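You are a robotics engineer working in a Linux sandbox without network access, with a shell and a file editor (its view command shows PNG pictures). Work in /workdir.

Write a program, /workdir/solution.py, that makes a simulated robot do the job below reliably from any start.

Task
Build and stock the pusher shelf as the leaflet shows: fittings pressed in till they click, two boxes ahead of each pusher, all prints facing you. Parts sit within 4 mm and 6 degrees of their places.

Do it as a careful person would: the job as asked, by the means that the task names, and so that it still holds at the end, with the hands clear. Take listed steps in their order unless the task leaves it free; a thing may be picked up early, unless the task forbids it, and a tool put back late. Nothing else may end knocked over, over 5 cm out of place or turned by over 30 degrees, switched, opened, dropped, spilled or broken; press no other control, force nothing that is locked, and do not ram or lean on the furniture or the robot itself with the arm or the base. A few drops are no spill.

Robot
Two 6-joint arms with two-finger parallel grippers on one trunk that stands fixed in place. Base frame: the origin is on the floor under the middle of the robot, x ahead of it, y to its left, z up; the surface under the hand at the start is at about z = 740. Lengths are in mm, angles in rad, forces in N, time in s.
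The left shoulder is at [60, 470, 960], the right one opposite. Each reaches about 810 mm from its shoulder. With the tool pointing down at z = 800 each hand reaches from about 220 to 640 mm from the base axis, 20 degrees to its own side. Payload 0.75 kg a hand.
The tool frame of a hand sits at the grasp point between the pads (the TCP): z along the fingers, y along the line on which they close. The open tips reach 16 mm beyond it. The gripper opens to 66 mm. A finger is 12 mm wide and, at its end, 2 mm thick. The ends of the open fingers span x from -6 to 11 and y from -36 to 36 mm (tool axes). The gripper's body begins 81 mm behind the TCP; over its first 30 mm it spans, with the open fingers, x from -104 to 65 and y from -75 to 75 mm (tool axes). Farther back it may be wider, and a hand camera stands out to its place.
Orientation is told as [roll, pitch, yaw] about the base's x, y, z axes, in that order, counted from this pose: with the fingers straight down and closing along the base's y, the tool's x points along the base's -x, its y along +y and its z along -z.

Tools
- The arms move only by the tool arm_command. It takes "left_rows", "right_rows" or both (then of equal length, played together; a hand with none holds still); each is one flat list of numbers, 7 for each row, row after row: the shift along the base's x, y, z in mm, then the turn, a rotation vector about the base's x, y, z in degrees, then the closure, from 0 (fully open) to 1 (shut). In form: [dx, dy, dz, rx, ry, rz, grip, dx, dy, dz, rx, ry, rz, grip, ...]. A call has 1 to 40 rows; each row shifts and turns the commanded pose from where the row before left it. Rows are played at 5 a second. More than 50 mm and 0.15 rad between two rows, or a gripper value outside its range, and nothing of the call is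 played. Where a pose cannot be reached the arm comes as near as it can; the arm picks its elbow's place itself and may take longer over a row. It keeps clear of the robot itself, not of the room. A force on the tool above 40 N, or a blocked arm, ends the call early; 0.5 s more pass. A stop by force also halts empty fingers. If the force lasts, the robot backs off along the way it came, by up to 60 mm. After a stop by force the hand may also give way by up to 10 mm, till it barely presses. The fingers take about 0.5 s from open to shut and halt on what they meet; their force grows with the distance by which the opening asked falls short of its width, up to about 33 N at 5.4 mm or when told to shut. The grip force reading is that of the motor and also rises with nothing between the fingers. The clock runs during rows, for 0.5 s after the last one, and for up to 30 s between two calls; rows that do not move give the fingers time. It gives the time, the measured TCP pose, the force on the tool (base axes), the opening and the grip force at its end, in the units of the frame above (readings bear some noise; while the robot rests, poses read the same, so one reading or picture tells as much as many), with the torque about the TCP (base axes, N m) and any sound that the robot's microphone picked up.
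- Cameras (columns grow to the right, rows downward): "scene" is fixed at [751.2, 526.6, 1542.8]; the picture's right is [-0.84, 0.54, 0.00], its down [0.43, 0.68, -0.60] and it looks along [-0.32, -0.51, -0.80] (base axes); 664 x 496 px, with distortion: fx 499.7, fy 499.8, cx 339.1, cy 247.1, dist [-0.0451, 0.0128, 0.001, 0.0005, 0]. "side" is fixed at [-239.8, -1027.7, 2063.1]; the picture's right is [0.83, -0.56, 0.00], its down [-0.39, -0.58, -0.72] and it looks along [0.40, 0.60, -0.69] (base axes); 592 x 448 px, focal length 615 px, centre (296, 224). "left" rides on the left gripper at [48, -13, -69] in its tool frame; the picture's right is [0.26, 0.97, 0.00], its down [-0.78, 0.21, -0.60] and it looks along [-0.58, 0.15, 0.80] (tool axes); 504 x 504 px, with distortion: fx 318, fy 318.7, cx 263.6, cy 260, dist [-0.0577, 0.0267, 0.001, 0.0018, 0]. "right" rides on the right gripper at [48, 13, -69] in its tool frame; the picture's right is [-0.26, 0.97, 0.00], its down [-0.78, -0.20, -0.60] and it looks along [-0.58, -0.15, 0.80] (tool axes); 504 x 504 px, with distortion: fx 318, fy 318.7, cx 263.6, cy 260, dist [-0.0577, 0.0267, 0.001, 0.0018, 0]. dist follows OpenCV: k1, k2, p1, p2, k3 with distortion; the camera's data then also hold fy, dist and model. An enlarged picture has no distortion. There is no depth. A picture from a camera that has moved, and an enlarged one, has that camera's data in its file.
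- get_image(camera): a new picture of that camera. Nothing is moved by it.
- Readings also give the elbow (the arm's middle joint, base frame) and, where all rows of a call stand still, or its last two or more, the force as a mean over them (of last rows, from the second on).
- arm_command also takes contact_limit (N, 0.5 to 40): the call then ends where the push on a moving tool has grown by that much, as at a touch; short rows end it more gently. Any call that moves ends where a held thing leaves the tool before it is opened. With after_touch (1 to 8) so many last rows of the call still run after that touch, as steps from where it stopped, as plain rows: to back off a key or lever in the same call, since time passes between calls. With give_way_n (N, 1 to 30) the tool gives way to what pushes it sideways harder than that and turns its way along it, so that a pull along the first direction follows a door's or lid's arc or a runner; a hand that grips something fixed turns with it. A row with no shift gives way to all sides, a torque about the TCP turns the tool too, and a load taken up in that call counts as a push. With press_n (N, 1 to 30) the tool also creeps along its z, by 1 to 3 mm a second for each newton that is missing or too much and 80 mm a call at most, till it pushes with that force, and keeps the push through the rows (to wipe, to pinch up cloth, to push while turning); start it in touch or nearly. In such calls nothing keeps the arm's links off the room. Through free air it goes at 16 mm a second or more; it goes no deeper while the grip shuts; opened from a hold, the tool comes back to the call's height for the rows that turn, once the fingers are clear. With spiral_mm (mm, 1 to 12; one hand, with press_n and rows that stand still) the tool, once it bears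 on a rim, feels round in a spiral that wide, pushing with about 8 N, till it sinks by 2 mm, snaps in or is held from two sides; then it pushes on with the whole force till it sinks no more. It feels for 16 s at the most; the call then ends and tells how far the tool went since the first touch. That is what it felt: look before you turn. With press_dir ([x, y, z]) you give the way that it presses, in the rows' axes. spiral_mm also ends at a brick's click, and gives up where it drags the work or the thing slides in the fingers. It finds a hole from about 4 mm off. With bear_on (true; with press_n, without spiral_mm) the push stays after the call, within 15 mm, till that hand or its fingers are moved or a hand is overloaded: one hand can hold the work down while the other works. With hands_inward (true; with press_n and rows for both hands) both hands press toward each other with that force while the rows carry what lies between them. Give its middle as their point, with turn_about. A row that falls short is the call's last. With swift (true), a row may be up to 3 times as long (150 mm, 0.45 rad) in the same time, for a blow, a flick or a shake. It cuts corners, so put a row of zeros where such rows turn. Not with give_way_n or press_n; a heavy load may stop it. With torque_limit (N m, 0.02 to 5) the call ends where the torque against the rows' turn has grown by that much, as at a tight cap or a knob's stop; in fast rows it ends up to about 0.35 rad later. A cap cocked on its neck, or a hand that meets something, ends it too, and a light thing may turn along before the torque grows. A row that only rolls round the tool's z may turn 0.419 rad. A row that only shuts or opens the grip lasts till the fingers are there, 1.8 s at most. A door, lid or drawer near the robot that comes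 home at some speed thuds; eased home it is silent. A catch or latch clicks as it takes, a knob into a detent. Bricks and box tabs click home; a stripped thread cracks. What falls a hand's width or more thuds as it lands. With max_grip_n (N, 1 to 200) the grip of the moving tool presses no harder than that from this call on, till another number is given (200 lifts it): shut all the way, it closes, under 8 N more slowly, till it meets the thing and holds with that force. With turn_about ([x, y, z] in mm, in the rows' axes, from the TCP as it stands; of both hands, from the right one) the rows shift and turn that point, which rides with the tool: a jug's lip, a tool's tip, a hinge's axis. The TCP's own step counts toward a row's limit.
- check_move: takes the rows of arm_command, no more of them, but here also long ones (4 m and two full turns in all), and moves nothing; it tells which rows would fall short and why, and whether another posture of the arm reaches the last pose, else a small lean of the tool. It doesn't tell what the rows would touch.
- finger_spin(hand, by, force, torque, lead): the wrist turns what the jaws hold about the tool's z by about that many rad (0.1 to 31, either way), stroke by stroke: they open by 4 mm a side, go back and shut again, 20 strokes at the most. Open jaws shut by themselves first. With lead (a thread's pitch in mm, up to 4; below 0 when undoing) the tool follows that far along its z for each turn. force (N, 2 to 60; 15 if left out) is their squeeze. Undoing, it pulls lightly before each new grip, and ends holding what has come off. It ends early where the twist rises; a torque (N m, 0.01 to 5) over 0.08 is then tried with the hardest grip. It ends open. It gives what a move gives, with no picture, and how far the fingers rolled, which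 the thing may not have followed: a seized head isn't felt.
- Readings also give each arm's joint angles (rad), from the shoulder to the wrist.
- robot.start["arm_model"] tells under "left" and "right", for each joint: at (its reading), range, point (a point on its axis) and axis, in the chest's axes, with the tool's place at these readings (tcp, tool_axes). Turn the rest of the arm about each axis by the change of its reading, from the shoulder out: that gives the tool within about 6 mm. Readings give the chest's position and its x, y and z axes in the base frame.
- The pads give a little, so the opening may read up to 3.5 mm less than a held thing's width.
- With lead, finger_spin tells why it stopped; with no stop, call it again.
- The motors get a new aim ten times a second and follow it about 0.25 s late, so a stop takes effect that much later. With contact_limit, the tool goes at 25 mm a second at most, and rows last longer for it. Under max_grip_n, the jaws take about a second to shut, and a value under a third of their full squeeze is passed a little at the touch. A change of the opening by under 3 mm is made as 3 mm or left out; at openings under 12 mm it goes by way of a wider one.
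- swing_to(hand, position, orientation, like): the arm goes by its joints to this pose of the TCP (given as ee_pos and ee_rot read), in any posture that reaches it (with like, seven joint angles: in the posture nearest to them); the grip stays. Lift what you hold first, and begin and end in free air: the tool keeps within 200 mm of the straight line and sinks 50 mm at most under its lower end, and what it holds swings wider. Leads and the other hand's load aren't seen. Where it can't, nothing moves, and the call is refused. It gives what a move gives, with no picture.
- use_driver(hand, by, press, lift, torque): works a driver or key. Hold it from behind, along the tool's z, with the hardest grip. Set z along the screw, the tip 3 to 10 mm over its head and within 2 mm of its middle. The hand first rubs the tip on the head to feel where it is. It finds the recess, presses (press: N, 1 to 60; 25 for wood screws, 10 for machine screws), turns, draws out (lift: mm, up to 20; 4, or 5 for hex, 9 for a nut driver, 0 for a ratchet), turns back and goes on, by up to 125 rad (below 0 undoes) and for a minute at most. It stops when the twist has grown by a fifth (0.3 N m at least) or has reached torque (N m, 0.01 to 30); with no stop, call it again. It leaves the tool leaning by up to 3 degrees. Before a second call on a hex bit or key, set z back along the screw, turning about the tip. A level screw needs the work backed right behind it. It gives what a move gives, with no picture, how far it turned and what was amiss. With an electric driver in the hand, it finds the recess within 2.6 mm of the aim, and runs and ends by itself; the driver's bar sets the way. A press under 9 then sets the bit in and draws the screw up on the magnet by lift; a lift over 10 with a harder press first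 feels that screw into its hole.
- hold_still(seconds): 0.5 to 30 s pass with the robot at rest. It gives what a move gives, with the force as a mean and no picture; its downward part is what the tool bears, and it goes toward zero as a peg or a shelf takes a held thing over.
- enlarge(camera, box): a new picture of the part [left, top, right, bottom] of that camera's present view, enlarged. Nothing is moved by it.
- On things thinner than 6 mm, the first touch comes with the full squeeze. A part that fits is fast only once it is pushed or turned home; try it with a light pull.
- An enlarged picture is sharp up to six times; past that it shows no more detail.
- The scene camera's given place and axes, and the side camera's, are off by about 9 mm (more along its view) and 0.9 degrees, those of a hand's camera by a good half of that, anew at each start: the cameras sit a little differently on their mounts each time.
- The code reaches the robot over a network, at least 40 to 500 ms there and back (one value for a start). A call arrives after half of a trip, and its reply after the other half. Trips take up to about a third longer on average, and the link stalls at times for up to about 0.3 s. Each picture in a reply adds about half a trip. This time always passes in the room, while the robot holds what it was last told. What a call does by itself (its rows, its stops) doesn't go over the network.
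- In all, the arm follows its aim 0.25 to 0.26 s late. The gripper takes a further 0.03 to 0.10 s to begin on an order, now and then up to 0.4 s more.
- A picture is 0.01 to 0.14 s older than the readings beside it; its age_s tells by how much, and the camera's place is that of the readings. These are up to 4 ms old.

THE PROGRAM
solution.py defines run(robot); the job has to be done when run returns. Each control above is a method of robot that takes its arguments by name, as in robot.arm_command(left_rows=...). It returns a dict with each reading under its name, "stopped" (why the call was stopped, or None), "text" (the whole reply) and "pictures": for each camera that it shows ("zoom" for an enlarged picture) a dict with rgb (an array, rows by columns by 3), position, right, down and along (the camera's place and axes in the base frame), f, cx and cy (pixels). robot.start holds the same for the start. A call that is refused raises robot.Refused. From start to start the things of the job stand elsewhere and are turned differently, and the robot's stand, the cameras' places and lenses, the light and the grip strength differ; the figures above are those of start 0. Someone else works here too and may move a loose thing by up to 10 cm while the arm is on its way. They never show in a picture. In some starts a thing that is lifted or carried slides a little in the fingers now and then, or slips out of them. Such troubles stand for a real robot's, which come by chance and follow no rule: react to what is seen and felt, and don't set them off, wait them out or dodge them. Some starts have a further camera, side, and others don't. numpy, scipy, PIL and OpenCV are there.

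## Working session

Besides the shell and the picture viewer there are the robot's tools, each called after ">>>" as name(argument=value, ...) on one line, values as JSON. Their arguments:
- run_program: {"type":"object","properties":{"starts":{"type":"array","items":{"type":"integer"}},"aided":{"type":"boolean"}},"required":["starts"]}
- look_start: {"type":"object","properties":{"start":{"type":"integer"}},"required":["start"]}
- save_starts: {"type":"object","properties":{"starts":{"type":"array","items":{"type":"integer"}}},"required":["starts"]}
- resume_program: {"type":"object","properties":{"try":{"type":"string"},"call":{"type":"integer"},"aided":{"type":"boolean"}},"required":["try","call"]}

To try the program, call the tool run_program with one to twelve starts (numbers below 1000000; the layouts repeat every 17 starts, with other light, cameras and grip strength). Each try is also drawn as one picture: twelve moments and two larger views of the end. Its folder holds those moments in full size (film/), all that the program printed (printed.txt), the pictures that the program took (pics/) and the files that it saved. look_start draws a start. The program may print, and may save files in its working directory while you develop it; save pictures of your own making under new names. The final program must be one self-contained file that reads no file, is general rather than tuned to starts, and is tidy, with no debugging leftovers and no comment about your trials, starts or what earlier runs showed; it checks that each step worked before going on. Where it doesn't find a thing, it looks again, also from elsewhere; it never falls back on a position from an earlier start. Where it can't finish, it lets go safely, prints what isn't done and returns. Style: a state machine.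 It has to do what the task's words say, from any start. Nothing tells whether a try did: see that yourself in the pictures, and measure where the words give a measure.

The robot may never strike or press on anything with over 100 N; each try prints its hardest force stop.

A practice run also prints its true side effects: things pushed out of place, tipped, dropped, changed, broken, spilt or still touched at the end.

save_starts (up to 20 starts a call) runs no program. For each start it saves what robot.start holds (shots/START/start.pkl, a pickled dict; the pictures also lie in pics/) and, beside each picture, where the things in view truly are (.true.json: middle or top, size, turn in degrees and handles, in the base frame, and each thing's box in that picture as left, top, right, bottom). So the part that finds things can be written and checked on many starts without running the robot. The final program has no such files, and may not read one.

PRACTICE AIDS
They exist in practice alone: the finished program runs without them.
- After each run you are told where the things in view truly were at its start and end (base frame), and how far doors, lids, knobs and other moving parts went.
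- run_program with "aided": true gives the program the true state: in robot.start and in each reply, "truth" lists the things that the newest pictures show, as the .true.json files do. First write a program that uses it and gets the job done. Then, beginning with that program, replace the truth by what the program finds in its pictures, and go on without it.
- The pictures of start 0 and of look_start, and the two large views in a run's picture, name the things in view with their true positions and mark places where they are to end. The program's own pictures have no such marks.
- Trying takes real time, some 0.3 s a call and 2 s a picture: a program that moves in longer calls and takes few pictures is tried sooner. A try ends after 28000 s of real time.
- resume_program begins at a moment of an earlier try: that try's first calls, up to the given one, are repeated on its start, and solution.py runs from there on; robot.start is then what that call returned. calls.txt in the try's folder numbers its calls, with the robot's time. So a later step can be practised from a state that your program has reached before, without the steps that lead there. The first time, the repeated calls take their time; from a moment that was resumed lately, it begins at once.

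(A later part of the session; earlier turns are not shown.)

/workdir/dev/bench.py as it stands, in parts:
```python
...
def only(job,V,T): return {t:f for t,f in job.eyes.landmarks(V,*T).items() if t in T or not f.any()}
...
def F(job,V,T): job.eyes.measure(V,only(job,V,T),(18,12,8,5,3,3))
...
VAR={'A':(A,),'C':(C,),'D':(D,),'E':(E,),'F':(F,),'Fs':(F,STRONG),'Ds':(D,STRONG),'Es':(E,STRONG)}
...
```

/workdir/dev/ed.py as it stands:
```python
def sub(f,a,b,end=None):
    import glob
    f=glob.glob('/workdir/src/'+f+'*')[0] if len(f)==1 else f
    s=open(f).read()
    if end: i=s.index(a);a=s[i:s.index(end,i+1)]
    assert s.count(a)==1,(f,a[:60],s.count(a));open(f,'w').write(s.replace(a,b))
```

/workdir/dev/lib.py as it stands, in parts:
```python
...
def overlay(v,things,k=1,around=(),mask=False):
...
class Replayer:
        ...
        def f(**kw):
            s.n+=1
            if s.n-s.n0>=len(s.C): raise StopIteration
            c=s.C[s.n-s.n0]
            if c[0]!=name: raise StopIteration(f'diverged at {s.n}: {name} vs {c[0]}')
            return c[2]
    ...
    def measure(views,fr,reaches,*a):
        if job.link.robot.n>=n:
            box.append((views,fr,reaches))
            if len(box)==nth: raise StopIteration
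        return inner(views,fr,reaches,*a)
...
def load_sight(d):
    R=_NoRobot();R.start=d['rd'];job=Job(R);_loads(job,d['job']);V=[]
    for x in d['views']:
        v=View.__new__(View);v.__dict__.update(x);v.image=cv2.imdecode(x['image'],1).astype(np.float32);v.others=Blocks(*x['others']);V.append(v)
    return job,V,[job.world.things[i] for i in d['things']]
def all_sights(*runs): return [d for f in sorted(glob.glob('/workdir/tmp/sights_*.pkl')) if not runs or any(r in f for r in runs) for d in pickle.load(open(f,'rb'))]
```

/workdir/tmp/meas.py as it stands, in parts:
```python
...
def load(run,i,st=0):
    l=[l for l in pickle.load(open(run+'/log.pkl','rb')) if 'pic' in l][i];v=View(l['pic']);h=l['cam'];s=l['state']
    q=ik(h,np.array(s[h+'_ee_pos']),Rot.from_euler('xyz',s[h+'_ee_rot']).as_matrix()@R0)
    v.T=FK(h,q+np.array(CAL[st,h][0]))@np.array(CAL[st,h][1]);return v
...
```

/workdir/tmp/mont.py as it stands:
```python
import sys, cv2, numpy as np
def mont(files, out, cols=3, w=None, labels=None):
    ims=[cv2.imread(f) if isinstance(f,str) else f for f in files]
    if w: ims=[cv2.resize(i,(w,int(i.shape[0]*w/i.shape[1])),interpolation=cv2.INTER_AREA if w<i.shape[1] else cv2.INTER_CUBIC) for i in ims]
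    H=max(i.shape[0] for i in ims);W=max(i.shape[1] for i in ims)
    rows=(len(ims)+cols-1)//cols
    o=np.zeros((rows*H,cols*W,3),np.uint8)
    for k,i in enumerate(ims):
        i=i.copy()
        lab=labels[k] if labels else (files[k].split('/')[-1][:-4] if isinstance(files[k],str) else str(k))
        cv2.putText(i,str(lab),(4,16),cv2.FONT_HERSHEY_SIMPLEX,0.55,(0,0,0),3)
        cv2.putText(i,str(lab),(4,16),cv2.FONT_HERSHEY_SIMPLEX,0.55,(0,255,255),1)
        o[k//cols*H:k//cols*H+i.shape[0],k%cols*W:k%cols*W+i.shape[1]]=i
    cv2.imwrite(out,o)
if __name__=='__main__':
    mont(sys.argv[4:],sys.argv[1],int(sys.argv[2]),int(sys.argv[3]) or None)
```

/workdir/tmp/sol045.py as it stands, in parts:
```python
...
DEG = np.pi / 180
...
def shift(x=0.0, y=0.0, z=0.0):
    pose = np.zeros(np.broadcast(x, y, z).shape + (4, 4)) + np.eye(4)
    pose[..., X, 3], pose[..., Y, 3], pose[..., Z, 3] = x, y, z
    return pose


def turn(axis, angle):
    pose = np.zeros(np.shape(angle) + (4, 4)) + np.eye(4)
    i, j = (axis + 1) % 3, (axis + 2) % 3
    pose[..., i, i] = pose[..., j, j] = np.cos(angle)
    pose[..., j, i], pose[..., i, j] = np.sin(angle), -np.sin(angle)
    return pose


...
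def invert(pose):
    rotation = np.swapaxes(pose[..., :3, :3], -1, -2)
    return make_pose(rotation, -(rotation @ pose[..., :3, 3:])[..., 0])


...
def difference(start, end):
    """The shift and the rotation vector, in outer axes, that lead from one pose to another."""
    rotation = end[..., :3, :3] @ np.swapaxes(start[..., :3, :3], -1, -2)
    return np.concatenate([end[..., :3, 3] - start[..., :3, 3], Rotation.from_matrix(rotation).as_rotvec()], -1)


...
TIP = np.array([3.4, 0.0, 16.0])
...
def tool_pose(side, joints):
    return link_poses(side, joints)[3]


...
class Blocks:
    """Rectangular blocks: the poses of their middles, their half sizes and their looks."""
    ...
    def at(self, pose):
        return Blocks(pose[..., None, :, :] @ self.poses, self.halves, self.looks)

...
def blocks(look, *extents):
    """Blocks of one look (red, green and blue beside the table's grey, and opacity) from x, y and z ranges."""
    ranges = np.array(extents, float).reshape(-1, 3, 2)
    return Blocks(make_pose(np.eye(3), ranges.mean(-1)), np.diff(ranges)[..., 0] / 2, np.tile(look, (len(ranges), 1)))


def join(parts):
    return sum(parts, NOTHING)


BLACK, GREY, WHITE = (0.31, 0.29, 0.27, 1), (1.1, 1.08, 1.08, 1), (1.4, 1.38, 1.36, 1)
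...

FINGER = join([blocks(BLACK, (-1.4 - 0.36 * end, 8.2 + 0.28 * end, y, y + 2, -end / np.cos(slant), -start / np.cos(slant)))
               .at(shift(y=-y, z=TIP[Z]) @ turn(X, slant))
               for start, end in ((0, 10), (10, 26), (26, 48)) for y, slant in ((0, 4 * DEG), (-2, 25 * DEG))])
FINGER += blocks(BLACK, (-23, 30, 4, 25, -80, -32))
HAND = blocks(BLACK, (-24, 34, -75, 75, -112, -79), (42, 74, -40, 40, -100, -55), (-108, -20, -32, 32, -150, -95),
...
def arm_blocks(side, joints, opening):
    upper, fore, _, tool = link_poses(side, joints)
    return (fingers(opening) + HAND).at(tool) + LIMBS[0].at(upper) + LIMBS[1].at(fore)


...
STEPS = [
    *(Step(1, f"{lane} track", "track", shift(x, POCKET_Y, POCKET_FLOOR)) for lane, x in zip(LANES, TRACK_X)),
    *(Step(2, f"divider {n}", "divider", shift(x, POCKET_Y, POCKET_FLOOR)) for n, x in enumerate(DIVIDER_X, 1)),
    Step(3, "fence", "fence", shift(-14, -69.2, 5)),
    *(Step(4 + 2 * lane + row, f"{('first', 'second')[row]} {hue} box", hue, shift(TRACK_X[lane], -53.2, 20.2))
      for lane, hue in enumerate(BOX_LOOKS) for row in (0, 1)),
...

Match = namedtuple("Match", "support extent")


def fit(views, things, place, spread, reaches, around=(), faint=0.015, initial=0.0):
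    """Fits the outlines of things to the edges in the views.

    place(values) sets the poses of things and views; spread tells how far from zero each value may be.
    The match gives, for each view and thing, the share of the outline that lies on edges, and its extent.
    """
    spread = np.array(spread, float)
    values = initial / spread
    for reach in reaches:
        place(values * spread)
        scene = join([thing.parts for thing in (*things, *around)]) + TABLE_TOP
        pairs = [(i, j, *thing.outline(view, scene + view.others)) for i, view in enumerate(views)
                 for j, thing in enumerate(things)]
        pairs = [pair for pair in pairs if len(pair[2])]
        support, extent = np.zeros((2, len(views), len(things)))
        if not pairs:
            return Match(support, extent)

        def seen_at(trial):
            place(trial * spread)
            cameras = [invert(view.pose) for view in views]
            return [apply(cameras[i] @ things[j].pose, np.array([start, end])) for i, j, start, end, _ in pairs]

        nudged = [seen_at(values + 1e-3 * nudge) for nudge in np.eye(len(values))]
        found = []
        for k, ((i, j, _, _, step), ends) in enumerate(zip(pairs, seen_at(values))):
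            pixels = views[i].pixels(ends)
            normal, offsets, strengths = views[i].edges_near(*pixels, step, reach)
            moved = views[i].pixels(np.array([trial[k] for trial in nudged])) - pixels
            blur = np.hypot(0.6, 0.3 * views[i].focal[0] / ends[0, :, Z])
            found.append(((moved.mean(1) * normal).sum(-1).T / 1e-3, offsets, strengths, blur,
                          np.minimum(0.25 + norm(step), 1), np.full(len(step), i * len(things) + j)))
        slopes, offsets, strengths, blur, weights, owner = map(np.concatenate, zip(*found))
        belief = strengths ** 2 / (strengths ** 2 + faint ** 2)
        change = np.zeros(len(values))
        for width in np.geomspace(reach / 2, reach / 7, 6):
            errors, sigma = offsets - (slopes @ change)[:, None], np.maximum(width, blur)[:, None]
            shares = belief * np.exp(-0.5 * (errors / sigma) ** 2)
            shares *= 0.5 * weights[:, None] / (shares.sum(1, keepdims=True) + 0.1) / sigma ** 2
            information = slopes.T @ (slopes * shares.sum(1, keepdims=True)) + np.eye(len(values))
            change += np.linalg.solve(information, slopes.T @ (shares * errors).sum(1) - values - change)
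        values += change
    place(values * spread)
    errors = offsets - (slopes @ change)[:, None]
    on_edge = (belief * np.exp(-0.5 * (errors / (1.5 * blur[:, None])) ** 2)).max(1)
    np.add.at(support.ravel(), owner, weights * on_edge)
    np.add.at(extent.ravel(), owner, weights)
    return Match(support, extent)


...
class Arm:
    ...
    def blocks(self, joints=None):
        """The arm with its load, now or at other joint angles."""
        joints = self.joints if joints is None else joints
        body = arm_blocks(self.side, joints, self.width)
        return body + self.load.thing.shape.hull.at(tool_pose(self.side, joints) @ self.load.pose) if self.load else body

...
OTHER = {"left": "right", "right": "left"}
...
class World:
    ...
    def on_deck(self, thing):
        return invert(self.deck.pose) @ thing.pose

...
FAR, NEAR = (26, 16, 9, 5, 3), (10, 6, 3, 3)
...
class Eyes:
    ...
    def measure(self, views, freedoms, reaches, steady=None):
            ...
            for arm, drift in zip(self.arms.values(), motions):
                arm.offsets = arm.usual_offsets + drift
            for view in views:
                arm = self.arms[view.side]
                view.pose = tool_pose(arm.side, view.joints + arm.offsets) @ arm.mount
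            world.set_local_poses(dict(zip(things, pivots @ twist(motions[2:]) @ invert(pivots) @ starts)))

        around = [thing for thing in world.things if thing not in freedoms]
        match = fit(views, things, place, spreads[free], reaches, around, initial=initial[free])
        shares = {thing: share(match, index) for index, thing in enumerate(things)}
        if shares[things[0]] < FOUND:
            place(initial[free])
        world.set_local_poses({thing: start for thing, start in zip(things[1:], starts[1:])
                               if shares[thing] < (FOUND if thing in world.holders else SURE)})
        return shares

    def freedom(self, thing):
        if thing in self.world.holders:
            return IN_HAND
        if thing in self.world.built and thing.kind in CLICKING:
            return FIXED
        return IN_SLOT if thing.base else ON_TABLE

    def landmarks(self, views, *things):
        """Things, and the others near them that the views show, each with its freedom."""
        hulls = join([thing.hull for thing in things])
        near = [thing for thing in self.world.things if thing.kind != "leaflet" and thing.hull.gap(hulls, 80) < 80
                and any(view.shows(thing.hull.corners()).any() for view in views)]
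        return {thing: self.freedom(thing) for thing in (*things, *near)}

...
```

```bash
cd /workdir && export OMP_NUM_THREADS=1 OPENBLAS_NUM_THREADS=1 && python3 -c "
import pickle,numpy as np
np.set_printoptions(precision=1,suppress=True,linewidth=200)
for nm in ('F',):
  B=pickle.load(open(f'tmp/bench_{nm}.pkl','rb'))
  for k,c in B.items():
    L=np.ptp(c[0,:,0])
    if L>170: print(k[0][-2:],k[1],'Yl',c[:,0,1],'Yr',c[:,2,1],'Zl',c[:,0,2],'Zr',c[:,2,2],'X',c[:,0,0])
"
```

```text
13 138 Yl [-78.8 -78.7 -79.6 -75.7 -75.9] Yr [-79.5 -79.7 -77.6 -74.4 -75. ] Zl [23.3 23.  15.3 19.  19.5] Zr [32.4 32.6 24.7 26.  26.4] X [-104.  -103.8 -102.2 -100.8 -100.7]
t2 934 Yl [-85.4 -85.4 -83.3 -85.3 -85.4] Yr [-84.1 -84.2 -84.  -84.1 -84.2] Zl [19.9 19.8 13.6 19.8 19.8] Zr [19.2 19.2 20.4 19.2 19.2] X [-104.7 -104.7 -103.5 -104.7 -104.7]
t2 947 Yl [-81.2 -81.3 -82.1 -81.1 -81.5] Yr [-81.2 -81.3 -79.1 -81.2 -81.1] Zl [15.6 15.7 15.9 15.6 15.7] Zr [9.8 9.8 0.8 9.9 9.7] X [-106.7 -106.8 -107.4 -106.7 -106.8]
t2 964 Yl [-84.3 -84.1 -81.3 -84.  -84.1] Yr [-90.9 -91.  -84.8 -90.8 -90.9] Zl [20.  19.9 19.7 19.9 19.9] Zr [18.  18.  10.4 18.1 18.1] X [-107.7 -107.7 -108.7 -107.6 -107.6]
t2 978 Yl [-83.  -77.2 -74.2 -79.4 -82.8] Yr [-74.9 -82.  -79.4 -73.8 -74.9] Zl [16.6 13.2  8.1 16.7 16.5] Zr [18.  23.  16.3 20.1 17.9] X [-105.7 -101.9 -101.3 -104.3 -105.7]
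t2 993 Yl [-86.9 -80.7 -78.5 -86.8 -86.8] Yr [-83.  -81.1 -77.5 -82.8 -82.8] Zl [20.6 15.  14.3 20.5 20.5] Zr [19.6 23.6 15.6 19.4 19.4] X [-105.8 -103.  -102.3 -105.7 -105.7]
t2 1002 Yl [-83.5 -83.4 -82.5 -83.2 -83.6] Yr [-82.5 -82.5 -80.8 -82.3 -82.4] Zl [10.  10.   4.3 10.   9.7] Zr [9.8 9.8 1.9 9.9 9.5] X [-106.7 -106.7 -106.8 -106.6 -106.7]
t4 142 Yl [-80.4 -77.4 -80.4 -80.5 -77.4] Yr [-82.  -79.1 -82.  -82.1 -79.4] Zl [17.3 23.5 17.3 17.4 23.4] Zr [17.6 10.2 17.6 17.6 10.8] X [-102.4 -101.8 -102.4 -102.5 -101.5]
t4 150 Yl [-82.2 -77.9 -82.3 -82.2 -82.3] Yr [-81.9 -78.7 -81.9 -81.9 -81.9] Zl [19.3 24.6 19.4 19.3 19.5] Zr [19.1 12.3 19.1 19.2 19.1] X [-103.6 -101.8 -103.6 -103.6 -103.7]
t6 825 Yl [-82.3 -82.4 -82.6 -84.6 -82.3] Yr [-83.8 -84.1 -87.1 -88.9 -84.4] Zl [18.7 18.7 19.2 21.9 18.7] Zr [20.  20.8 17.4 21.4 21.1] X [-105.1 -104.9 -105.2 -108.2 -105. ]
t6 837 Yl [-79.3 -76.9 -79.3 -79.3 -79.3] Yr [-75.5 -85.3 -75.5 -75.8 -75.4] Zl [15.3 13.4 15.3 15.3 15.4] Zr [13.3 16.4 13.3 13.8 13.3] X [-106.6 -105.  -106.6 -106.5 -106.7]
t6 852 Yl [-83.8 -84.2 -81.1 -84.  -83.8] Yr [-84.  -82.8 -81.7 -83.6 -84. ] Zl [18.6 18.7 12.1 18.7 18.7] Zr [17.9 17.1 17.6 17.6 17.8] X [-108.8 -108.5 -106.3 -108.8 -108.8]
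t6 861 Yl [-84.2 -83.9 -84.2 -81.5 -84. ] Yr [-84.6 -84.7 -81.6 -84.4 -84.6] Zl [19.5 19.4 13.4 17.8 19.4] Zr [22.4 22.5 22.  22.3 22.5] X [-104.7 -104.5 -104.5 -109.7 -104.6]
t6 874 Yl [-78.4 -78.7 -78.4 -79.2 -78.4] Yr [-81.8 -82.1 -83.2 -83.2 -81.8] Zl [11.2 11.3  4.7 10.5 11.2] Zr [11.1 11.7  4.4  9.8 11.1] X [-103.9 -104.1 -103.5 -107.3 -103.9]
t6 889 Yl [-81.8 -82.  -81.9 -81.3 -81.8] Yr [-84.1 -83.5 -83.5 -85.3 -84.2] Zl [17.7 17.9 17.8 17.5 17.7] Zr [20.  19.6 19.5 20.7 20.1] X [-102.2 -102.4 -102.4 -108.8 -102.3]
t6 898 Yl [-79.9 -79.9 -78.  -79.8 -79.9] Yr [-74.2 -74.2 -74.1 -75.4 -74.3] Zl [15.9 15.9  8.3 15.6 15.9] Zr [16.6 16.7 17.6 17.4 16.6] X [-107.1 -107.1 -106.3 -110.  -107.1]
t6 931 Yl [-87.5 -87.9 -87.7 -87.5 -87.6] Yr [-85.1 -81.4 -86.  -84.8 -84.2] Zl [15.8 30.7 15.4 15.9 16.2] Zr [ 9.1  3.2 29.7  8.9  7.2] X [-102.8 -109.3 -101.9 -102.9 -103.2]
t6 941 Yl [-85.4 -82.1 -85.4 -85.8 -85.5] Yr [-84.1 -87.3 -83.9 -84.6 -84.2] Zl [21.9 17.  21.9 22.4 22. ] Zr [26.1 12.3 25.9 27.3 26.5] X [-108.6 -105.2 -108.6 -109.  -108.6]
t6 957 Yl [-81.4 -81.  -79.9 -81.1 -79.8] Yr [-86.  -84.1 -82.3 -86.2 -85.4] Zl [ 2.6 -3.3 -2.3 -4.9  6.8] Zr [ 4.1  8.2  3.1 17.8 13.4] X [-95.8 -90.1 -98.5 -81.4 -98.3]
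t6 978 Yl [-84.6 -83.2 -83.4 -85.8 -82.7] Yr [-87.6 -92.6 -87.6 -84.7 -82.2] Zl [14.7 20.4  9.7 25.2 20.7] Zr [26.1 22.1 30.  23.3 11.3] X [-101.2  -96.9 -102.6 -113.2 -108. ]
t6 990 Yl [-79.6 -80.7 -78.7 -82.4 -78.9] Yr [-78.7 -83.2 -78.7 -81.9 -79.1] Zl [10.4 13.3  7.7 13.7  9.5] Zr [-12.5   4.4 -12.6  -8.7  -8.4] X [-108.1 -110.  -108.7 -112.8 -106. ]
t2 612 Yl [-71.8 -71.8 -71.8 -71.2 -71.8] Yr [-71.6 -71.6 -71.6 -72.4 -71.6] Zl [17.3 17.3 17.3 16.3 17.3] Zr [16.3 16.3 16.3 17.9 16.3] X [-104.8 -104.8 -104.9 -107.8 -104.9]
t2 615 Yl [-72.  -72.5 -72.5 -72.  -72.4] Yr [-72.6 -71.8 -71.8 -72.5 -72.1] Zl [18.8 19.7 19.8 18.8 19.4] Zr [19.5 18.1 18.  19.5 18.7] X [-107.7 -105.  -104.9 -107.7 -105.8]
t2 626 Yl [-69.7 -70.3 -71.6 -71.4 -69.2] Yr [-70.9 -69.4 -70.1 -70.  -70.7] Zl [13.5 10.7 11.3 13.4 11.7] Zr [ 8.5 12.   3.7  8.3 10.7] X [-104.2  -98.5 -101.5 -100.4 -103.4]
t6 456 Yl [-73.  -73.  -76.1 -73.  -73. ] Yr [-71.6 -72.1 -74.8 -72.1 -72. ] Zl [20.  23.6 21.8 23.6 23.7] Zr [19.8 19.2 25.9 19.2 19.1] X [-108.1 -107.4 -107.3 -107.7 -107.4]
t6 465 Yl [-70.6 -70.6 -70.8 -70.8 -70.6] Yr [-71.1 -71.1 -70.7 -71.6 -71.1] Zl [15.6 15.6  6.8 15.6 15.7] Zr [5.3 5.4 5.6 5.3 5.3] X [-108.5 -108.7 -108.  -108.5 -108.5]
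t6 473 Yl [-71.  -71.  -69.3 -71.  -71. ] Yr [-70.8 -70.8 -68.9 -70.8 -71. ] Zl [16.8 16.8  7.8 16.8 16.3] Zr [5.5 5.4 3.  5.4 4.8] X [-119.  -118.9 -115.1 -119.  -114.6]
t6 484 Yl [-71.5 -71.5 -71.6 -71.6 -71.6] Yr [-73.3 -73.2 -73.3 -73.4 -73.3] Zl [26.3 26.1 26.5 27.  26.8] Zr [18.3 18.3 18.5 18.5 18.3] X [-108.9 -108.7 -109.2 -109.4 -109.3]
t6 490 Yl [-69.9 -69.9 -69.6 -69.9 -69.9] Yr [-70.3 -70.3 -70.  -70.4 -70.3] Zl [23.4 23.5 22.4 23.6 23.5] Zr [19.5 19.5 18.7 19.8 19.6] X [-105.9 -105.8 -105.  -106.4 -106.2]
t6 496 Yl [-71.2 -74.  -71.2 -74.3 -71.2] Yr [-70.  -72.8 -70.  -72.4 -70. ] Zl [13.1 30.1 13.1 18.9 13.2] Zr [17.3  6.5 17.3 20.8 17.3] X [-101.2 -107.7 -101.2 -105.  -101.2]
```

```bash
cd /workdir && export OMP_NUM_THREADS=1 OPENBLAS_NUM_THREADS=1 && cat > tmp/t.py <<'E'
exec(open('/workdir/dev/lib.py').read())
d=[d for d in all_sights('start6') if d['n']==825][0]
job,V,T=load_sight(d);w=job.world
ar=[u for u in w.things if u not in T]
def im(): return np.hstack([cv2.resize(overlay(v,T,2,ar),(700,700),interpolation=cv2.INTER_AREA) for v in V])
a=im();print(difference(STEPS[-2].seat,w.on_deck(T[1])))
job.eyes.measure(V,{t:job.eyes.freedom(t) for t in T},(16,10,6,3,3));print(difference(STEPS[-2].seat,w.on_deck(T[1])))
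cv2.imwrite('tmp/a.png',np.vstack([a,im()]))
E
python3 tmp/t.py
```

```text
[-0.5 -0.5 13.1  0.2  0.  -0. ]
[-7.9 -3.1 12.9  0.2  0.1  0. ]
```

View /workdir/tmp/a.png

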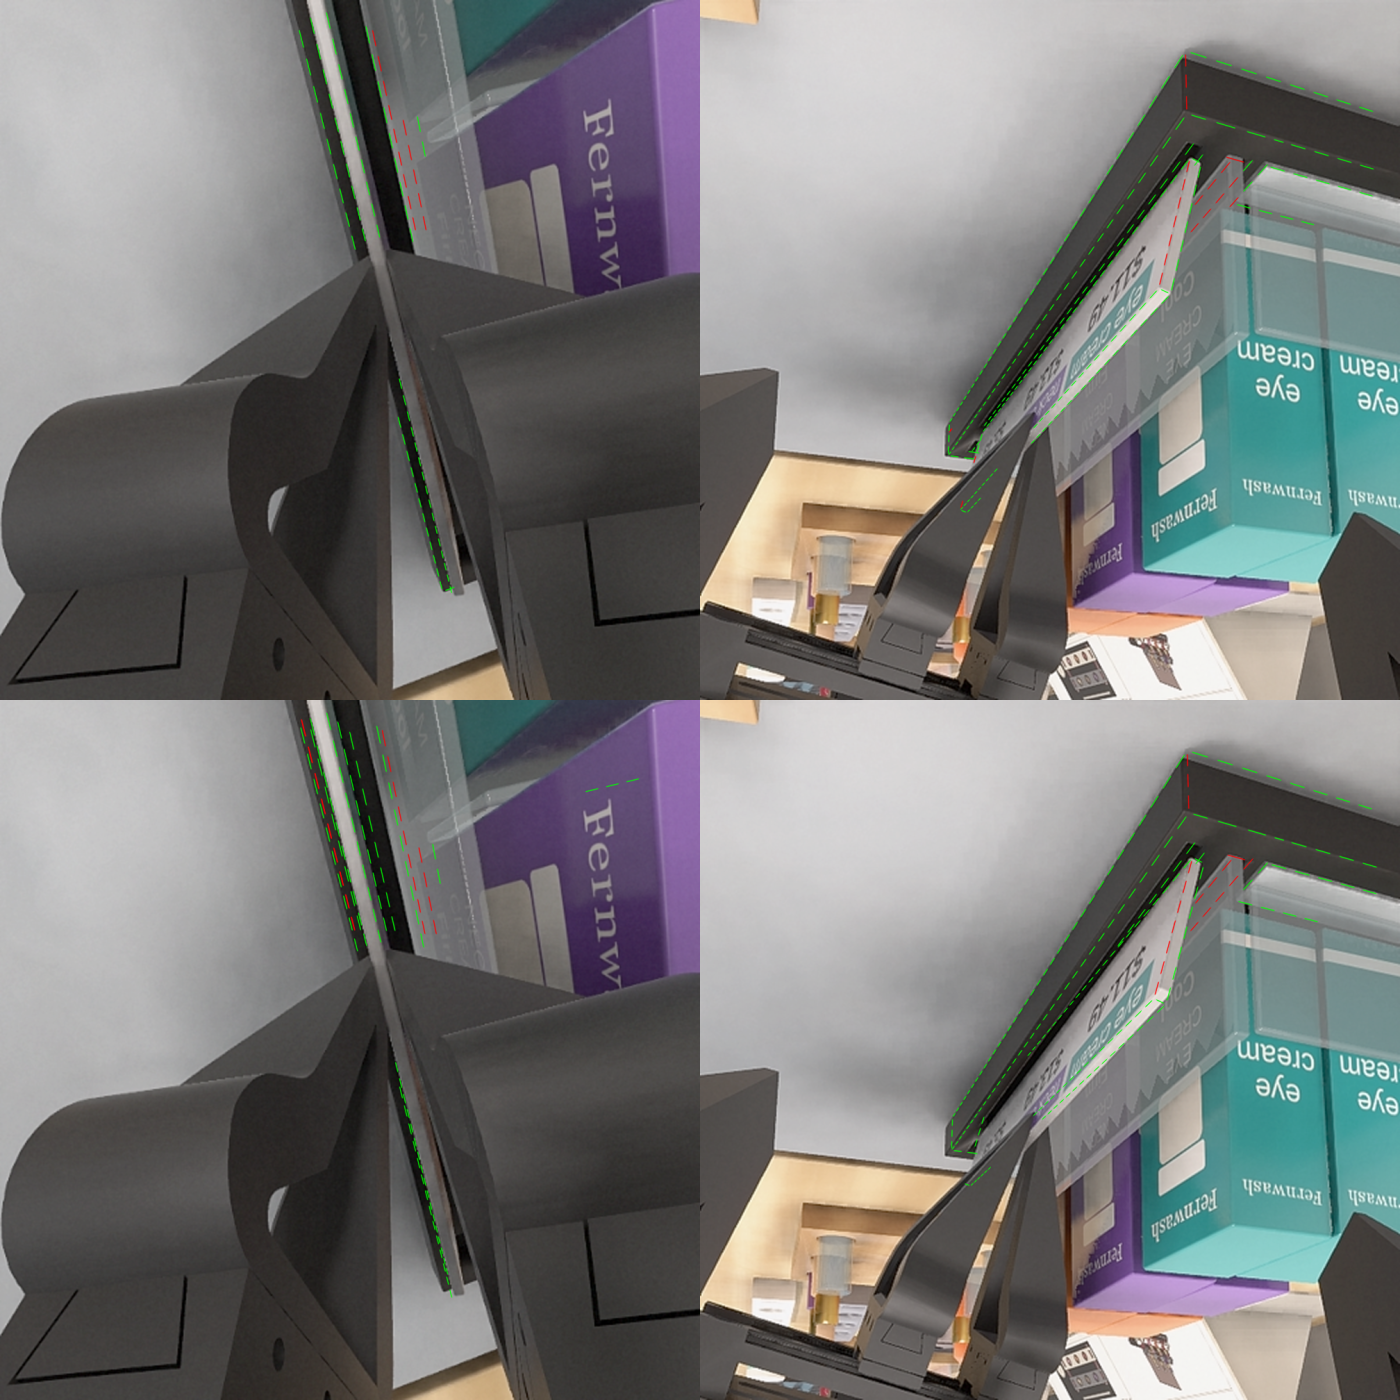

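```bash
cd /workdir && export OMP_NUM_THREADS=1 OPENBLAS_NUM_THREADS=1 && cp -r src tmp/src_045 && cat > tmp/e.py <<'E'
exec(open('dev/ed.py').read())
sub('b','FINGER = join(','''FINGER = join([blocks(BLACK, (-1.4 - 0.36 * end, 8.2 + 0.28 * end, *sorted((0, side * (2 + 0.36 * start))),
                              -end / np.cos(slant), -start / np.cos(slant))).at(shift(y=1 - side, z=TIP[Z]) @ turn(X, slant))
               for start, end in ((0, 10), (10, 26), (26, 48)) for side, slant in ((1, 4 * DEG), (-1, 25 * DEG))])
''',end='FINGER += ')
sub('c','Match = namedtuple("Match", "support extent")','Match = namedtuple("Match", "support extent values")')
sub('c','            return Match(support, extent)','            return Match(support, extent, values * spread)')
sub('c','    return Match(support, extent)\n','    return Match(support, extent, values * spread)\n')
E
python3 tmp/e.py; grep -n "Match(\|\.support\|\.extent" src/*.py; python3 - <<'E'
import re
s=open('/workdir/dev/lib.py').read()
s=s.replace("v.others=Blocks(*x['others']);V.append(v)","o=job.arms[OTHER[v.side]];v.others=arm_blocks(o.side,o.joints,o.width);V.append(v)")
open('/workdir/dev/lib.py','w').write(s)
E
cat > dev/multi.py <<'E'
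exec(open('/workdir/dev/lib.py').read())
# many starts for each sight; keeps support, extent, prior cost and the result
part,parts=int(sys.argv[1]),int(sys.argv[2])
S=[d for d in all_sights() if d['state'] in('fit_in','insert') and len(d['views'])==2 and d['kind'] in('strip','fence','flag')][part::parts]
out={};_fit=fit
for d in S:
    L=[]
    for k in range(12):
        job,V,T=load_sight(d);w=job.world;g=np.random.default_rng(k);e=job.eyes;box=[]
        def fit(views,things,place,spread,reaches,around,initial):
            m=_fit(views,things,place,spread,reaches,around,initial=initial+(k>2)*0.8*g.normal(0,spread));box.append((m,spread));return m
        fr={t:f for t,f in e.landmarks(V,*T).items() if t in T or not f.any()}
        e.measure(V,fr,[(4,3,3),NEAR,FAR][k] if k<3 else [(6,4,3,3),NEAR][k%2]);m,sp=box[0]
        L.append(dict(support=m.support,extent=m.extent,z=m.values/sp,pose=w.on_deck(T[-1]),tool=invert(w.deck.pose)@job.builder.tool,read=tool_pose('right',job.builder.read_joints+job.builder.usual_offsets)))
    out[d['run'],d['n']]=(d['kind'],d['state'],job.plan.legs[-1].target,L)
pickle.dump(out,open(f'/workdir/tmp/multi{part}.pkl','wb'))
E
time (python3 dev/multi.py 0 2 & python3 dev/multi.py 1 2; wait)
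```

```text
src/c_vision.py:104:            return Match(support, extent, values * spread)
src/c_vision.py:135:    return Match(support, extent, values * spread)
src/c_vision.py:140:    return match.support[:, index].sum() / (match.extent[:, index].sum() + 3)
real	2m6.081s
user	4m6.370s
sys	0m0.650s
```

```bash
cd /workdir && export OMP_NUM_THREADS=1 OPENBLAS_NUM_THREADS=1 && cat > tmp/t.py <<'E'
exec(open('/workdir/dev/lib.py').read())
np.set_printoptions(precision=1)
M={**pickle.load(open('tmp/multi0.pkl','rb')),**pickle.load(open('tmp/multi1.pkl','rb'))}
for key in sorted(M):
    kind,state,target,L=M[key]
    if not(key[0][-1]=='6' and key[1]<905 and kind=='strip' or key[0][-1]=='2' and kind=='strip'): continue
    sc=np.array([l['support'].sum()-0.4*l['extent'].sum()-0.5*(l['z']**2).sum() for l in L]);o=np.argsort(-sc)
    P=[difference(target,l['pose'])*[1,1,1,57,57,57] for l in L]
    k=o[0];oth=[j for j in o if abs((P[j]-P[k])[[0,1,2,5]]).max()>1.3]
    print(key[0][-1],key[1],'k%d'%k,'n%d'%(12-len(oth)),'%.0f z2 %.0f'%(sc[k],(L[k]['z']**2).sum()),P[k],'| next',('%.1f'%(sc[oth[0]]-sc[k]),P[oth[0]][[0,1,2,5]].round(1).tolist()) if oth else '')
E
python3 tmp/t.py
```

```text
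2 926 k4 n2 86 z2 7 [  6.7  -2.8 139.5  14.3   1.9   0.7] | next ('-15.9', [8.0, -2.3, 137.0, -0.3])
2 930 k7 n4 85 z2 4 [-3.  -3.1 14.7 10.8  0.7  0.3] | next ('-14.9', [-0.6, 0.0, 15.7, -0.4])
2 934 k1 n3 93 z2 6 [-0.7 -2.6 14.4 14.   0.2  0.4] | next ('-5.5', [0.5, -1.0, 13.3, -0.0])
2 942 k1 n4 78 z2 5 [-4.   0.7  7.9 15.6  2.   0. ] | next ('-7.7', [-2.7, 2.6, 6.6, -0.4])
2 947 k2 n2 77 z2 14 [-2.8  0.8  7.8 18.8  1.8 -0.3] | next ('-12.1', [-3.3, 2.2, 2.2, 0.2])
2 952 k2 n1 53 z2 5 [  3.2 -11.8 129.9  14.   -0.5  -0.4] | next ('-2.1', [6.0, -12.8, 130.9, 0.3])
2 958 k2 n2 23 z2 11 [ 2.5 -2.6  9.6 19.7 -2.7 -0.8] | next ('-0.6', [1.6, -4.2, 8.0, -0.2])
2 964 k7 n4 66 z2 23 [-4.1 -6.4 13.2  5.3  3.  -1.7] | next ('-32.2', [-4.2, -4.0, 14.3, -1.1])
2 970 k1 n1 65 z2 14 [ 2.3  3.5 17.4 11.1  1.   2.8] | next ('-2.2', [6.3, 4.8, 17.2, -0.6])
2 978 k2 n2 89 z2 15 [-1.9  3.1 12.2 13.3 -0.1  2.6] | next ('-9.8', [-0.4, 5.4, 13.4, 1.8])
2 983 k1 n6 85 z2 7 [ 0.2  1.4 12.  15.7 -0.3  2.3] | next ('-12.1', [1.8, 3.7, 13.1, 1.5])
2 988 k7 n3 78 z2 13 [  2.8  -3.  131.   10.3  -0.5   0.2] | next ('-7.5', [3.9, -1.7, 130.8, -1.3])
2 993 k2 n2 91 z2 10 [-1.9 -2.8 14.8 10.3  0.4  1.2] | next ('-8.4', [-0.6, -3.2, 15.1, -0.1])
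2 996 k7 n7 89 z2 7 [-0.3 -2.  13.7 13.8 -0.2 -0.1] | next ('-27.0', [0.2, -2.0, 15.3, 0.1])
2 1002 k2 n4 55 z2 6 [-2.8 -0.9  4.8 15.1  0.1  0.3] | next ('-28.3', [-4.8, -0.4, 0.4, -0.1])
2 1007 k1 n3 64 z2 5 [-2.7 -0.5  4.4 17.2  0.1  0.3] | next ('-6.8', [-2.7, -0.8, 2.8, 0.5])
6 814 k1 n1 63 z2 11 [ -1.3   0.5 141.7  14.5  -1.5  -1.1] | next ('-2.5', [2.3, 0.3, 142.3, -1.2])
6 820 k1 n1 87 z2 12 [ 5.7  0.9 10.7 12.6 -0.2  1.3] | next ('-7.6', [1.7, -2.9, 17.0, 0.5])
6 825 k1 n3 90 z2 5 [-0.9 -1.  14.5 13.7 -0.8 -0.7] | next ('-5.2', [-1.4, -2.5, 17.0, -1.4])
6 829 k0 n1 95 z2 6 [-1.1  1.7 12.1 13.9  1.5  0.7] | next ('-6.1', [-6.0, -3.9, 20.1, -0.2])
6 837 k1 n3 95 z2 8 [-2.3  4.6  9.4 14.5  0.5  1. ] | next ('-11.2', [-0.5, 6.3, 10.2, 1.1])
6 842 k0 n3 102 z2 8 [-3.2  8.  11.  16.6 -0.4 -0.6] | next ('-39.3', [-3.3, 9.8, 4.4, -0.9])
6 847 k11 n2 74 z2 6 [ -0.3  -5.9 129.1  15.6  -0.4   1.1] | next ('-8.0', [4.1, -6.9, 129.4, 1.0])
6 852 k2 n2 98 z2 11 [-4.6 -1.7 13.  12.2  0.3  0. ] | next ('-7.4', [-2.6, -1.6, 12.9, -0.2])
6 856 k0 n4 97 z2 9 [ 0.3  0.5 12.4 14.  -0.   0.1] | next ('-5.5', [0.5, -1.0, 13.4, -0.9])
6 861 k0 n2 96 z2 8 [ 0.1  1.3 13.5 14.6 -0.2  1. ] | next ('-15.3', [-0.6, -2.1, 15.8, 0.2])
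6 866 k1 n3 110 z2 10 [-3.1  4.9 10.6 13.7  0.4  2.6] | next ('-22.5', [-3.9, -1.1, 14.7, 1.1])
6 874 k1 n3 74 z2 7 [ 0.2  1.9  6.2 18.4 -0.2 -1.2] | next ('-13.7', [0.8, 2.9, 0.8, -1.3])
6 879 k11 n2 70 z2 18 [  1.    4.2 143.7  17.    1.    0.4] | next ('-0.6', [-3.0, 2.7, 143.8, 0.7])
6 885 k2 n3 93 z2 14 [-0.3 -2.6 13.5  9.8 -0.9  0.3] | next ('-13.4', [-3.8, -7.2, 16.3, 2.5])
6 889 k0 n4 92 z2 7 [ 1.3  0.4 12.8 13.3  0.1  0.3] | next ('-6.9', [1.7, -1.5, 14.2, -1.1])
6 892 k0 n3 93 z2 8 [-0.5  1.1 13.3 13.9  0.5  0.8] | next ('-9.6', [-1.1, -2.8, 16.1, -0.2])
6 898 k1 n3 109 z2 9 [-3.4  5.  11.3 15.9 -0.   1.7] | next ('-16.5', [-5.2, -1.1, 15.7, 1.2])
6 903 k1 n6 104 z2 9 [-7.8  6.9 11.6 18.1 -0.2 -1. ] | next ('-13.9', [-10.0, 2.7, 14.6, -0.3])
```

```bash
cd /workdir && export OMP_NUM_THREADS=1 OPENBLAS_NUM_THREADS=1 && cat > tmp/e.py <<'E'
exec(open('dev/ed.py').read())
sub('c','Match = namedtuple("Match", "support extent values")','''Match = namedtuple("Match", "support extent values")


def best_change(values, slopes, offsets, belief, blur, weights, reach, starts):
    """The change of the values that lays most pieces on edges, sought from several random starts.

    Each piece moves along its normal by its slopes; the edges near it lie at the offsets.
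    """
    unity = np.eye(len(values))
    scatter = np.linalg.inv(unity + slopes.T @ slopes * (2 * len(values) / len(slopes) / reach ** 2))
    changes = np.random.default_rng(0).multivariate_normal(0 * values, scatter, starts) * (np.arange(starts) > 1)[:, None]
    for widths in np.geomspace(reach / np.resize([2, 7, 4], starts), reach / 7, 7):
        errors, sigma = offsets - (changes @ slopes.T)[..., None], np.maximum(widths[:, None], blur)
        shares = belief * np.exp(-0.5 * (errors / sigma[..., None]) ** 2)
        totals = shares.sum(-1) + 0.1
        merits = np.log(totals) @ weights - ((values + changes) ** 2).sum(1)
        pull = 0.5 * weights / totals / sigma ** 2
        information = (slopes.T * (pull * (totals - 0.1))[:, None]) @ slopes + unity
        changes += np.linalg.solve(information, ((pull * (shares * errors).sum(-1)) @ slopes - values - changes)[..., None])[..., 0]
    return changes[merits.argmax()]''')
sub('c','around=(), faint=0.015, initial=0.0):','around=(), faint=0.015, initial=0.0, starts=1):')
sub('c','        change = np.zeros(len(values))\n','''        change = best_change(values, slopes, offsets, belief, blur, weights, reach, starts)
''',end='        values += change')
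sub('f','reaches, around, initial=initial[free])','reaches, around, initial=initial[free], starts=48)')
E
python3 tmp/e.py; cat > tmp/var.py <<'E'
def G(job,V,T): job.eyes.measure(V,only(job,V,T),(14,8,4,3))
VAR['G']=(G,)
E
(python3 dev/bench.py A C  & python3 dev/bench.py G F; wait)
```

```text
G   tra mean [0.2 0.1 0.2] >1.5: 4% | str mean [1.2 1.3 2.4] >1.5: 39% | div mean [0.  0.  0.1] >1.5: 0% | fen mean [1.1 0.5 1.2] >1.5: 31% | fla mean [0.5 0.8 0.9] >1.5: 16% 134s
A   tra mean [0.3 0.3 0.5] >1.5: 9% | str mean [1.4 1.3 3. ] >1.5: 47% | div mean [0.1 0.1 0.3] >1.5: 0% | fen mean [1.2 0.4 1.9] >1.5: 26% | fla mean [0.6 0.5 0.9] >1.5: 16% 206s
F   tra mean [0.  0.  0.1] >1.5: 0% | str mean [1.2 1.4 1.8] >1.5: 33% | div mean [0.  0.  0.1] >1.5: 0% | fen mean [0.6 0.4 1. ] >1.5: 15% | fla mean [0.8 1.2 1. ] >1.5: 26% 185s
C   tra mean [0.4 0.3 0.5] >1.5: 12% | str mean [1.1 1.2 2.5] >1.5: 39% | div mean [0.1 0.2 0.4] >1.5: 4% | fen mean [1.4 0.3 2. ] >1.5: 28% | fla mean [0.9 0.7 1.2] >1.5: 26% 124s
```

```bash
cd /workdir && export OMP_NUM_THREADS=1 OPENBLAS_NUM_THREADS=1 && python3 -c "
import pickle,numpy as np
np.set_printoptions(precision=1,suppress=True,linewidth=200)
for nm in ('F',):
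  B=pickle.load(open(f'tmp/bench_{nm}.pkl','rb'))
  for k,c in B.items():
    L=np.ptp(c[0,:,0])
    if (L>170 or L<20 and np.ptp(c[0,:,1])<20) and np.ptp(c[...,:2],axis=0).max()>1.5: print(k[0][-2:],k[1],'Yl',c[:,0,1],'Yr',c[:,2,1],'Zl',c[:,0,2],'Zr',c[:,2,2],'X',c[:,0,0])
"
cat > tmp/t.py <<'E'
import sys;sys.argv=['x'];__name__='m'
exec(open('/workdir/dev/bench.py').read())
S={(d['run'][-1],d['n']):d for d in all_sights('start6','start2','start4')}
rows=[]
for key in (('2',993),('6',861),('4',150)):
    d=S[key];row=[]
    job,V,T=load_sight(d);w=job.world;F(job,V,T);ar=[u for u in w.things if u not in T]
    rows.append(np.hstack([cv2.resize(overlay(v,T,2,ar),(520,520),interpolation=cv2.INTER_AREA) for v in V]))
cv2.imwrite('tmp/a.png',np.vstack(rows))
E
python3 tmp/t.py
```

```text
13 138 Yl [-83.6 -83.6 -73.2 -77.7 -78.2] Yr [-80.5 -80.5 -68.3 -73.9 -74.2] Zl [21.7 21.8 15.8 27.8 28.3] Zr [17.8 17.8 17.4 23.1 23.4] X [-107.1 -107.2  -98.8 -103.2 -103.6]
t2 934 Yl [-83.2 -83.  -83.  -83.1 -85.4] Yr [-83.2 -83.1 -83.2 -83.1 -84.1] Zl [18.4 18.2 18.3 18.4 19.8] Zr [18.5 18.4 18.5 18.4 19.2] X [-103.5 -103.3 -103.4 -103.4 -104.7]
t2 947 Yl [-76.1 -77.3 -81.7 -75.6 -81.5] Yr [-79.4 -79.1 -80.9 -79.2 -80.9] Zl [13.  13.  15.7 12.9 15.6] Zr [8.7 8.2 9.6 8.8 9.6] X [-104.8 -104.5 -106.7 -104.5 -106.6]
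t2 964 Yl [-89.3 -83.3 -83.7 -84.2 -89. ] Yr [-93.1 -87.1 -90.8 -86.1 -93.1] Zl [25.7 21.8 19.6 22.5 25.5] Zr [15.2 10.  17.8  9.4 15.2] X [-109.9 -109.7 -107.2 -110.  -109.8]
t2 978 Yl [-81.5 -72.7 -72.6 -79.8 -79.8] Yr [-73.8 -80.7 -80.6 -78.2 -77.9] Zl [15.4 13.3 13.2 14.4 14.3] Zr [17.1 25.  25.  20.  19.8] X [-104.9  -99.9  -99.9 -110.2 -109.9]
t2 993 Yl [-84.9 -84.  -82.6 -84.8 -84.6] Yr [-84.9 -85.5 -84.7 -84.8 -85.2] Zl [19.3 18.7 13.8 19.3 19.1] Zr [20.8 21.1 14.5 20.7 20.9] X [-104.5 -103.8 -103.6 -104.4 -104.2]
t2 1002 Yl [-82.4 -83.9 -82.1 -83.7 -83.6] Yr [-81.9 -82.6 -81.8 -82.5 -82.5] Zl [ 9.1 10.   9.  10.  10.2] Zr [ 9.2  9.6  9.3  9.8 10. ] X [-106.1 -106.9 -105.9 -106.8 -106.8]
t4 142 Yl [-77.4 -81.  -80.7 -81.5 -81. ] Yr [-79.1 -83.1 -82.1 -83.3 -83.1] Zl [23.5 27.4 17.7 28.2 27.4] Zr [10.5 16.5 17.7 16.6 16.5] X [-103.8 -103.4 -102.7 -103.8 -103.4]
t6 861 Yl [-86.7 -86.6 -82.3 -85.7 -86.7] Yr [-84.4 -84.9 -79.3 -84.5 -84.1] Zl [21.  20.9 18.1 20.4 21. ] Zr [22.5 22.8 19.  22.4 22.3] X [-105.6 -105.6 -103.9 -110.6 -105.7]
t6 874 Yl [-78.9 -79.5 -79.1 -79.1 -79.4] Yr [-80.9 -80.8 -80.7 -83.4 -80.8] Zl [10.8 10.9 10.6 10.7 11. ] Zr [9.6 9.3 9.1 9.9 9.4] X [-103.8 -103.9 -103.5 -107.6 -103.8]
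t6 889 Yl [-86.6 -85.  -84.5 -82.2 -84.6] Yr [-85.7 -83.8 -85.  -81.3 -85. ] Zl [21.1 20.  19.7 18.1 19.8] Zr [21.1 19.8 20.6 17.8 20.5] X [-104.6 -104.  -103.6 -102.7 -103.7]
t6 898 Yl [-80.1 -85.1 -85.1 -79.9 -80.2] Yr [-74.2 -81.6 -81.2 -74.8 -74.8] Zl [16.2 19.9 20.  16.2 16.4] Zr [16.8 22.  21.8 17.2 17.2] X [-107.8 -109.7 -109.8 -107.8 -107.9]
t6 957 Yl [-78.8 -81.6 -80.1 -79.1 -79.8] Yr [-84.1 -81.7 -81.9 -84.4 -84.1] Zl [-1.8  0.6 -1.3 -2.   6.7] Zr [ 3.9 -2.5  0.9  3.1 11.6] X [-100.5  -91.4  -99.5  -93.5  -98.5]
t6 978 Yl [-85.4 -86.7 -85.5 -85.6 -85.1] Yr [-86.6 -83.4 -86.5 -86.6 -82.7] Zl [24.8 26.8 24.9 25.  23.9] Zr [26.6 21.3 26.5 26.6 20.3] X [-112.4 -103.7 -112.5 -112.6 -111.4]
t6 990 Yl [-82.1 -81.8 -82.2 -82.2 -82. ] Yr [-80.7 -83.7 -83.7 -80.6 -80.7] Zl [13.1  3.5  4.  13.2 13.2] Zr [7.1 1.9 0.8 6.5 7.1] X [-109.6  -96.5  -97.6 -110.1 -109.6]
t2 612 Yl [-71.8 -71.7 -71.2 -71.2 -71.2] Yr [-71.6 -71.6 -72.5 -72.5 -72.5] Zl [17.3 17.3 16.3 16.3 16.3] Zr [16.4 16.4 17.9 17.9 18. ] X [-104.9 -104.8 -107.7 -107.7 -107.7]
t2 626 Yl [-71.1 -70.4 -71.6 -71.7 -70.3] Yr [-70.1 -69.3 -70.1 -70.2 -71.4] Zl [15.6 10.9 11.2 11.3 15.4] Zr [5.2 4.3 3.9 3.8 5.8] X [-101.2 -100.1 -101.3 -101.6 -105.5]
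t6 456 Yl [-76.3 -72.8 -76.4 -72.9 -72.9] Yr [-75.2 -71.6 -75.  -71.6 -71.6] Zl [22.6 22.9 22.7 23.  22.9] Zr [22.5 23.  22.4 23.  23. ] X [-104.  -106.1 -105.6 -106.4 -106.1]
t6 465 Yl [-70.8 -70.8 -70.4 -70.6 -70.6] Yr [-71.4 -71.4 -70.3 -71.1 -71.1] Zl [15.6 15.6  6.7 15.7 15.7] Zr [5.5 5.4 6.7 5.2 5.3] X [-108.7 -108.6 -107.4 -109.  -108.6]
t6 490 Yl [-69.9 -69.9 -69.9 -67.1 -69.9] Yr [-70.4 -70.4 -70.4 -68.  -70.4] Zl [23.5 23.6 23.5 18.6 23.5] Zr [19.9 19.8 19.9 16.3 19.8] X [-106.3 -106.4 -106.4 -102.5 -106.3]
t6 496 Yl [-71.2 -74.3 -74.3 -74.3 -74.2] Yr [-70.  -72.4 -72.4 -72.4 -72.4] Zl [13.2 19.1 19.1 19.2 20.1] Zr [17.3 20.9 20.9 20.9 12.7] X [-101.2 -105.1 -105.1 -105.3 -105.6]
t6 1022 Yl [-80.4 -83.8 -84.3 -78.6 -76.9] Yr [-80.2 -83.8 -84.1 -78.6 -76.5] Zl [14.5 16.  15.8 20.2 18.9] Zr [13.7 16.1 15.1 20.  18.4] X [85.6 86.4 82.4 87.2 89. ]
t6 1036 Yl [-78.8 -79.7 -77.  -75.3 -79.7] Yr [-78.9 -79.7 -77.3 -75.4 -79.6] Zl [21.2 22.  20.3 19.  22. ] Zr [21.6 22.3 20.6 19.7 22.3] X [89.  88.3 90.1 91.5 88.5]
t6 1044 Yl [-78.4 -82.5 -82.2 -76.8 -83.3] Yr [-78.3 -82.4 -82.  -76.9 -83.2] Zl [22.5 24.8 24.4 21.2 25.4] Zr [22.8 24.8 24.6 21.6 25.6] X [89.6 87.1 87.5 90.7 86.4]
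```

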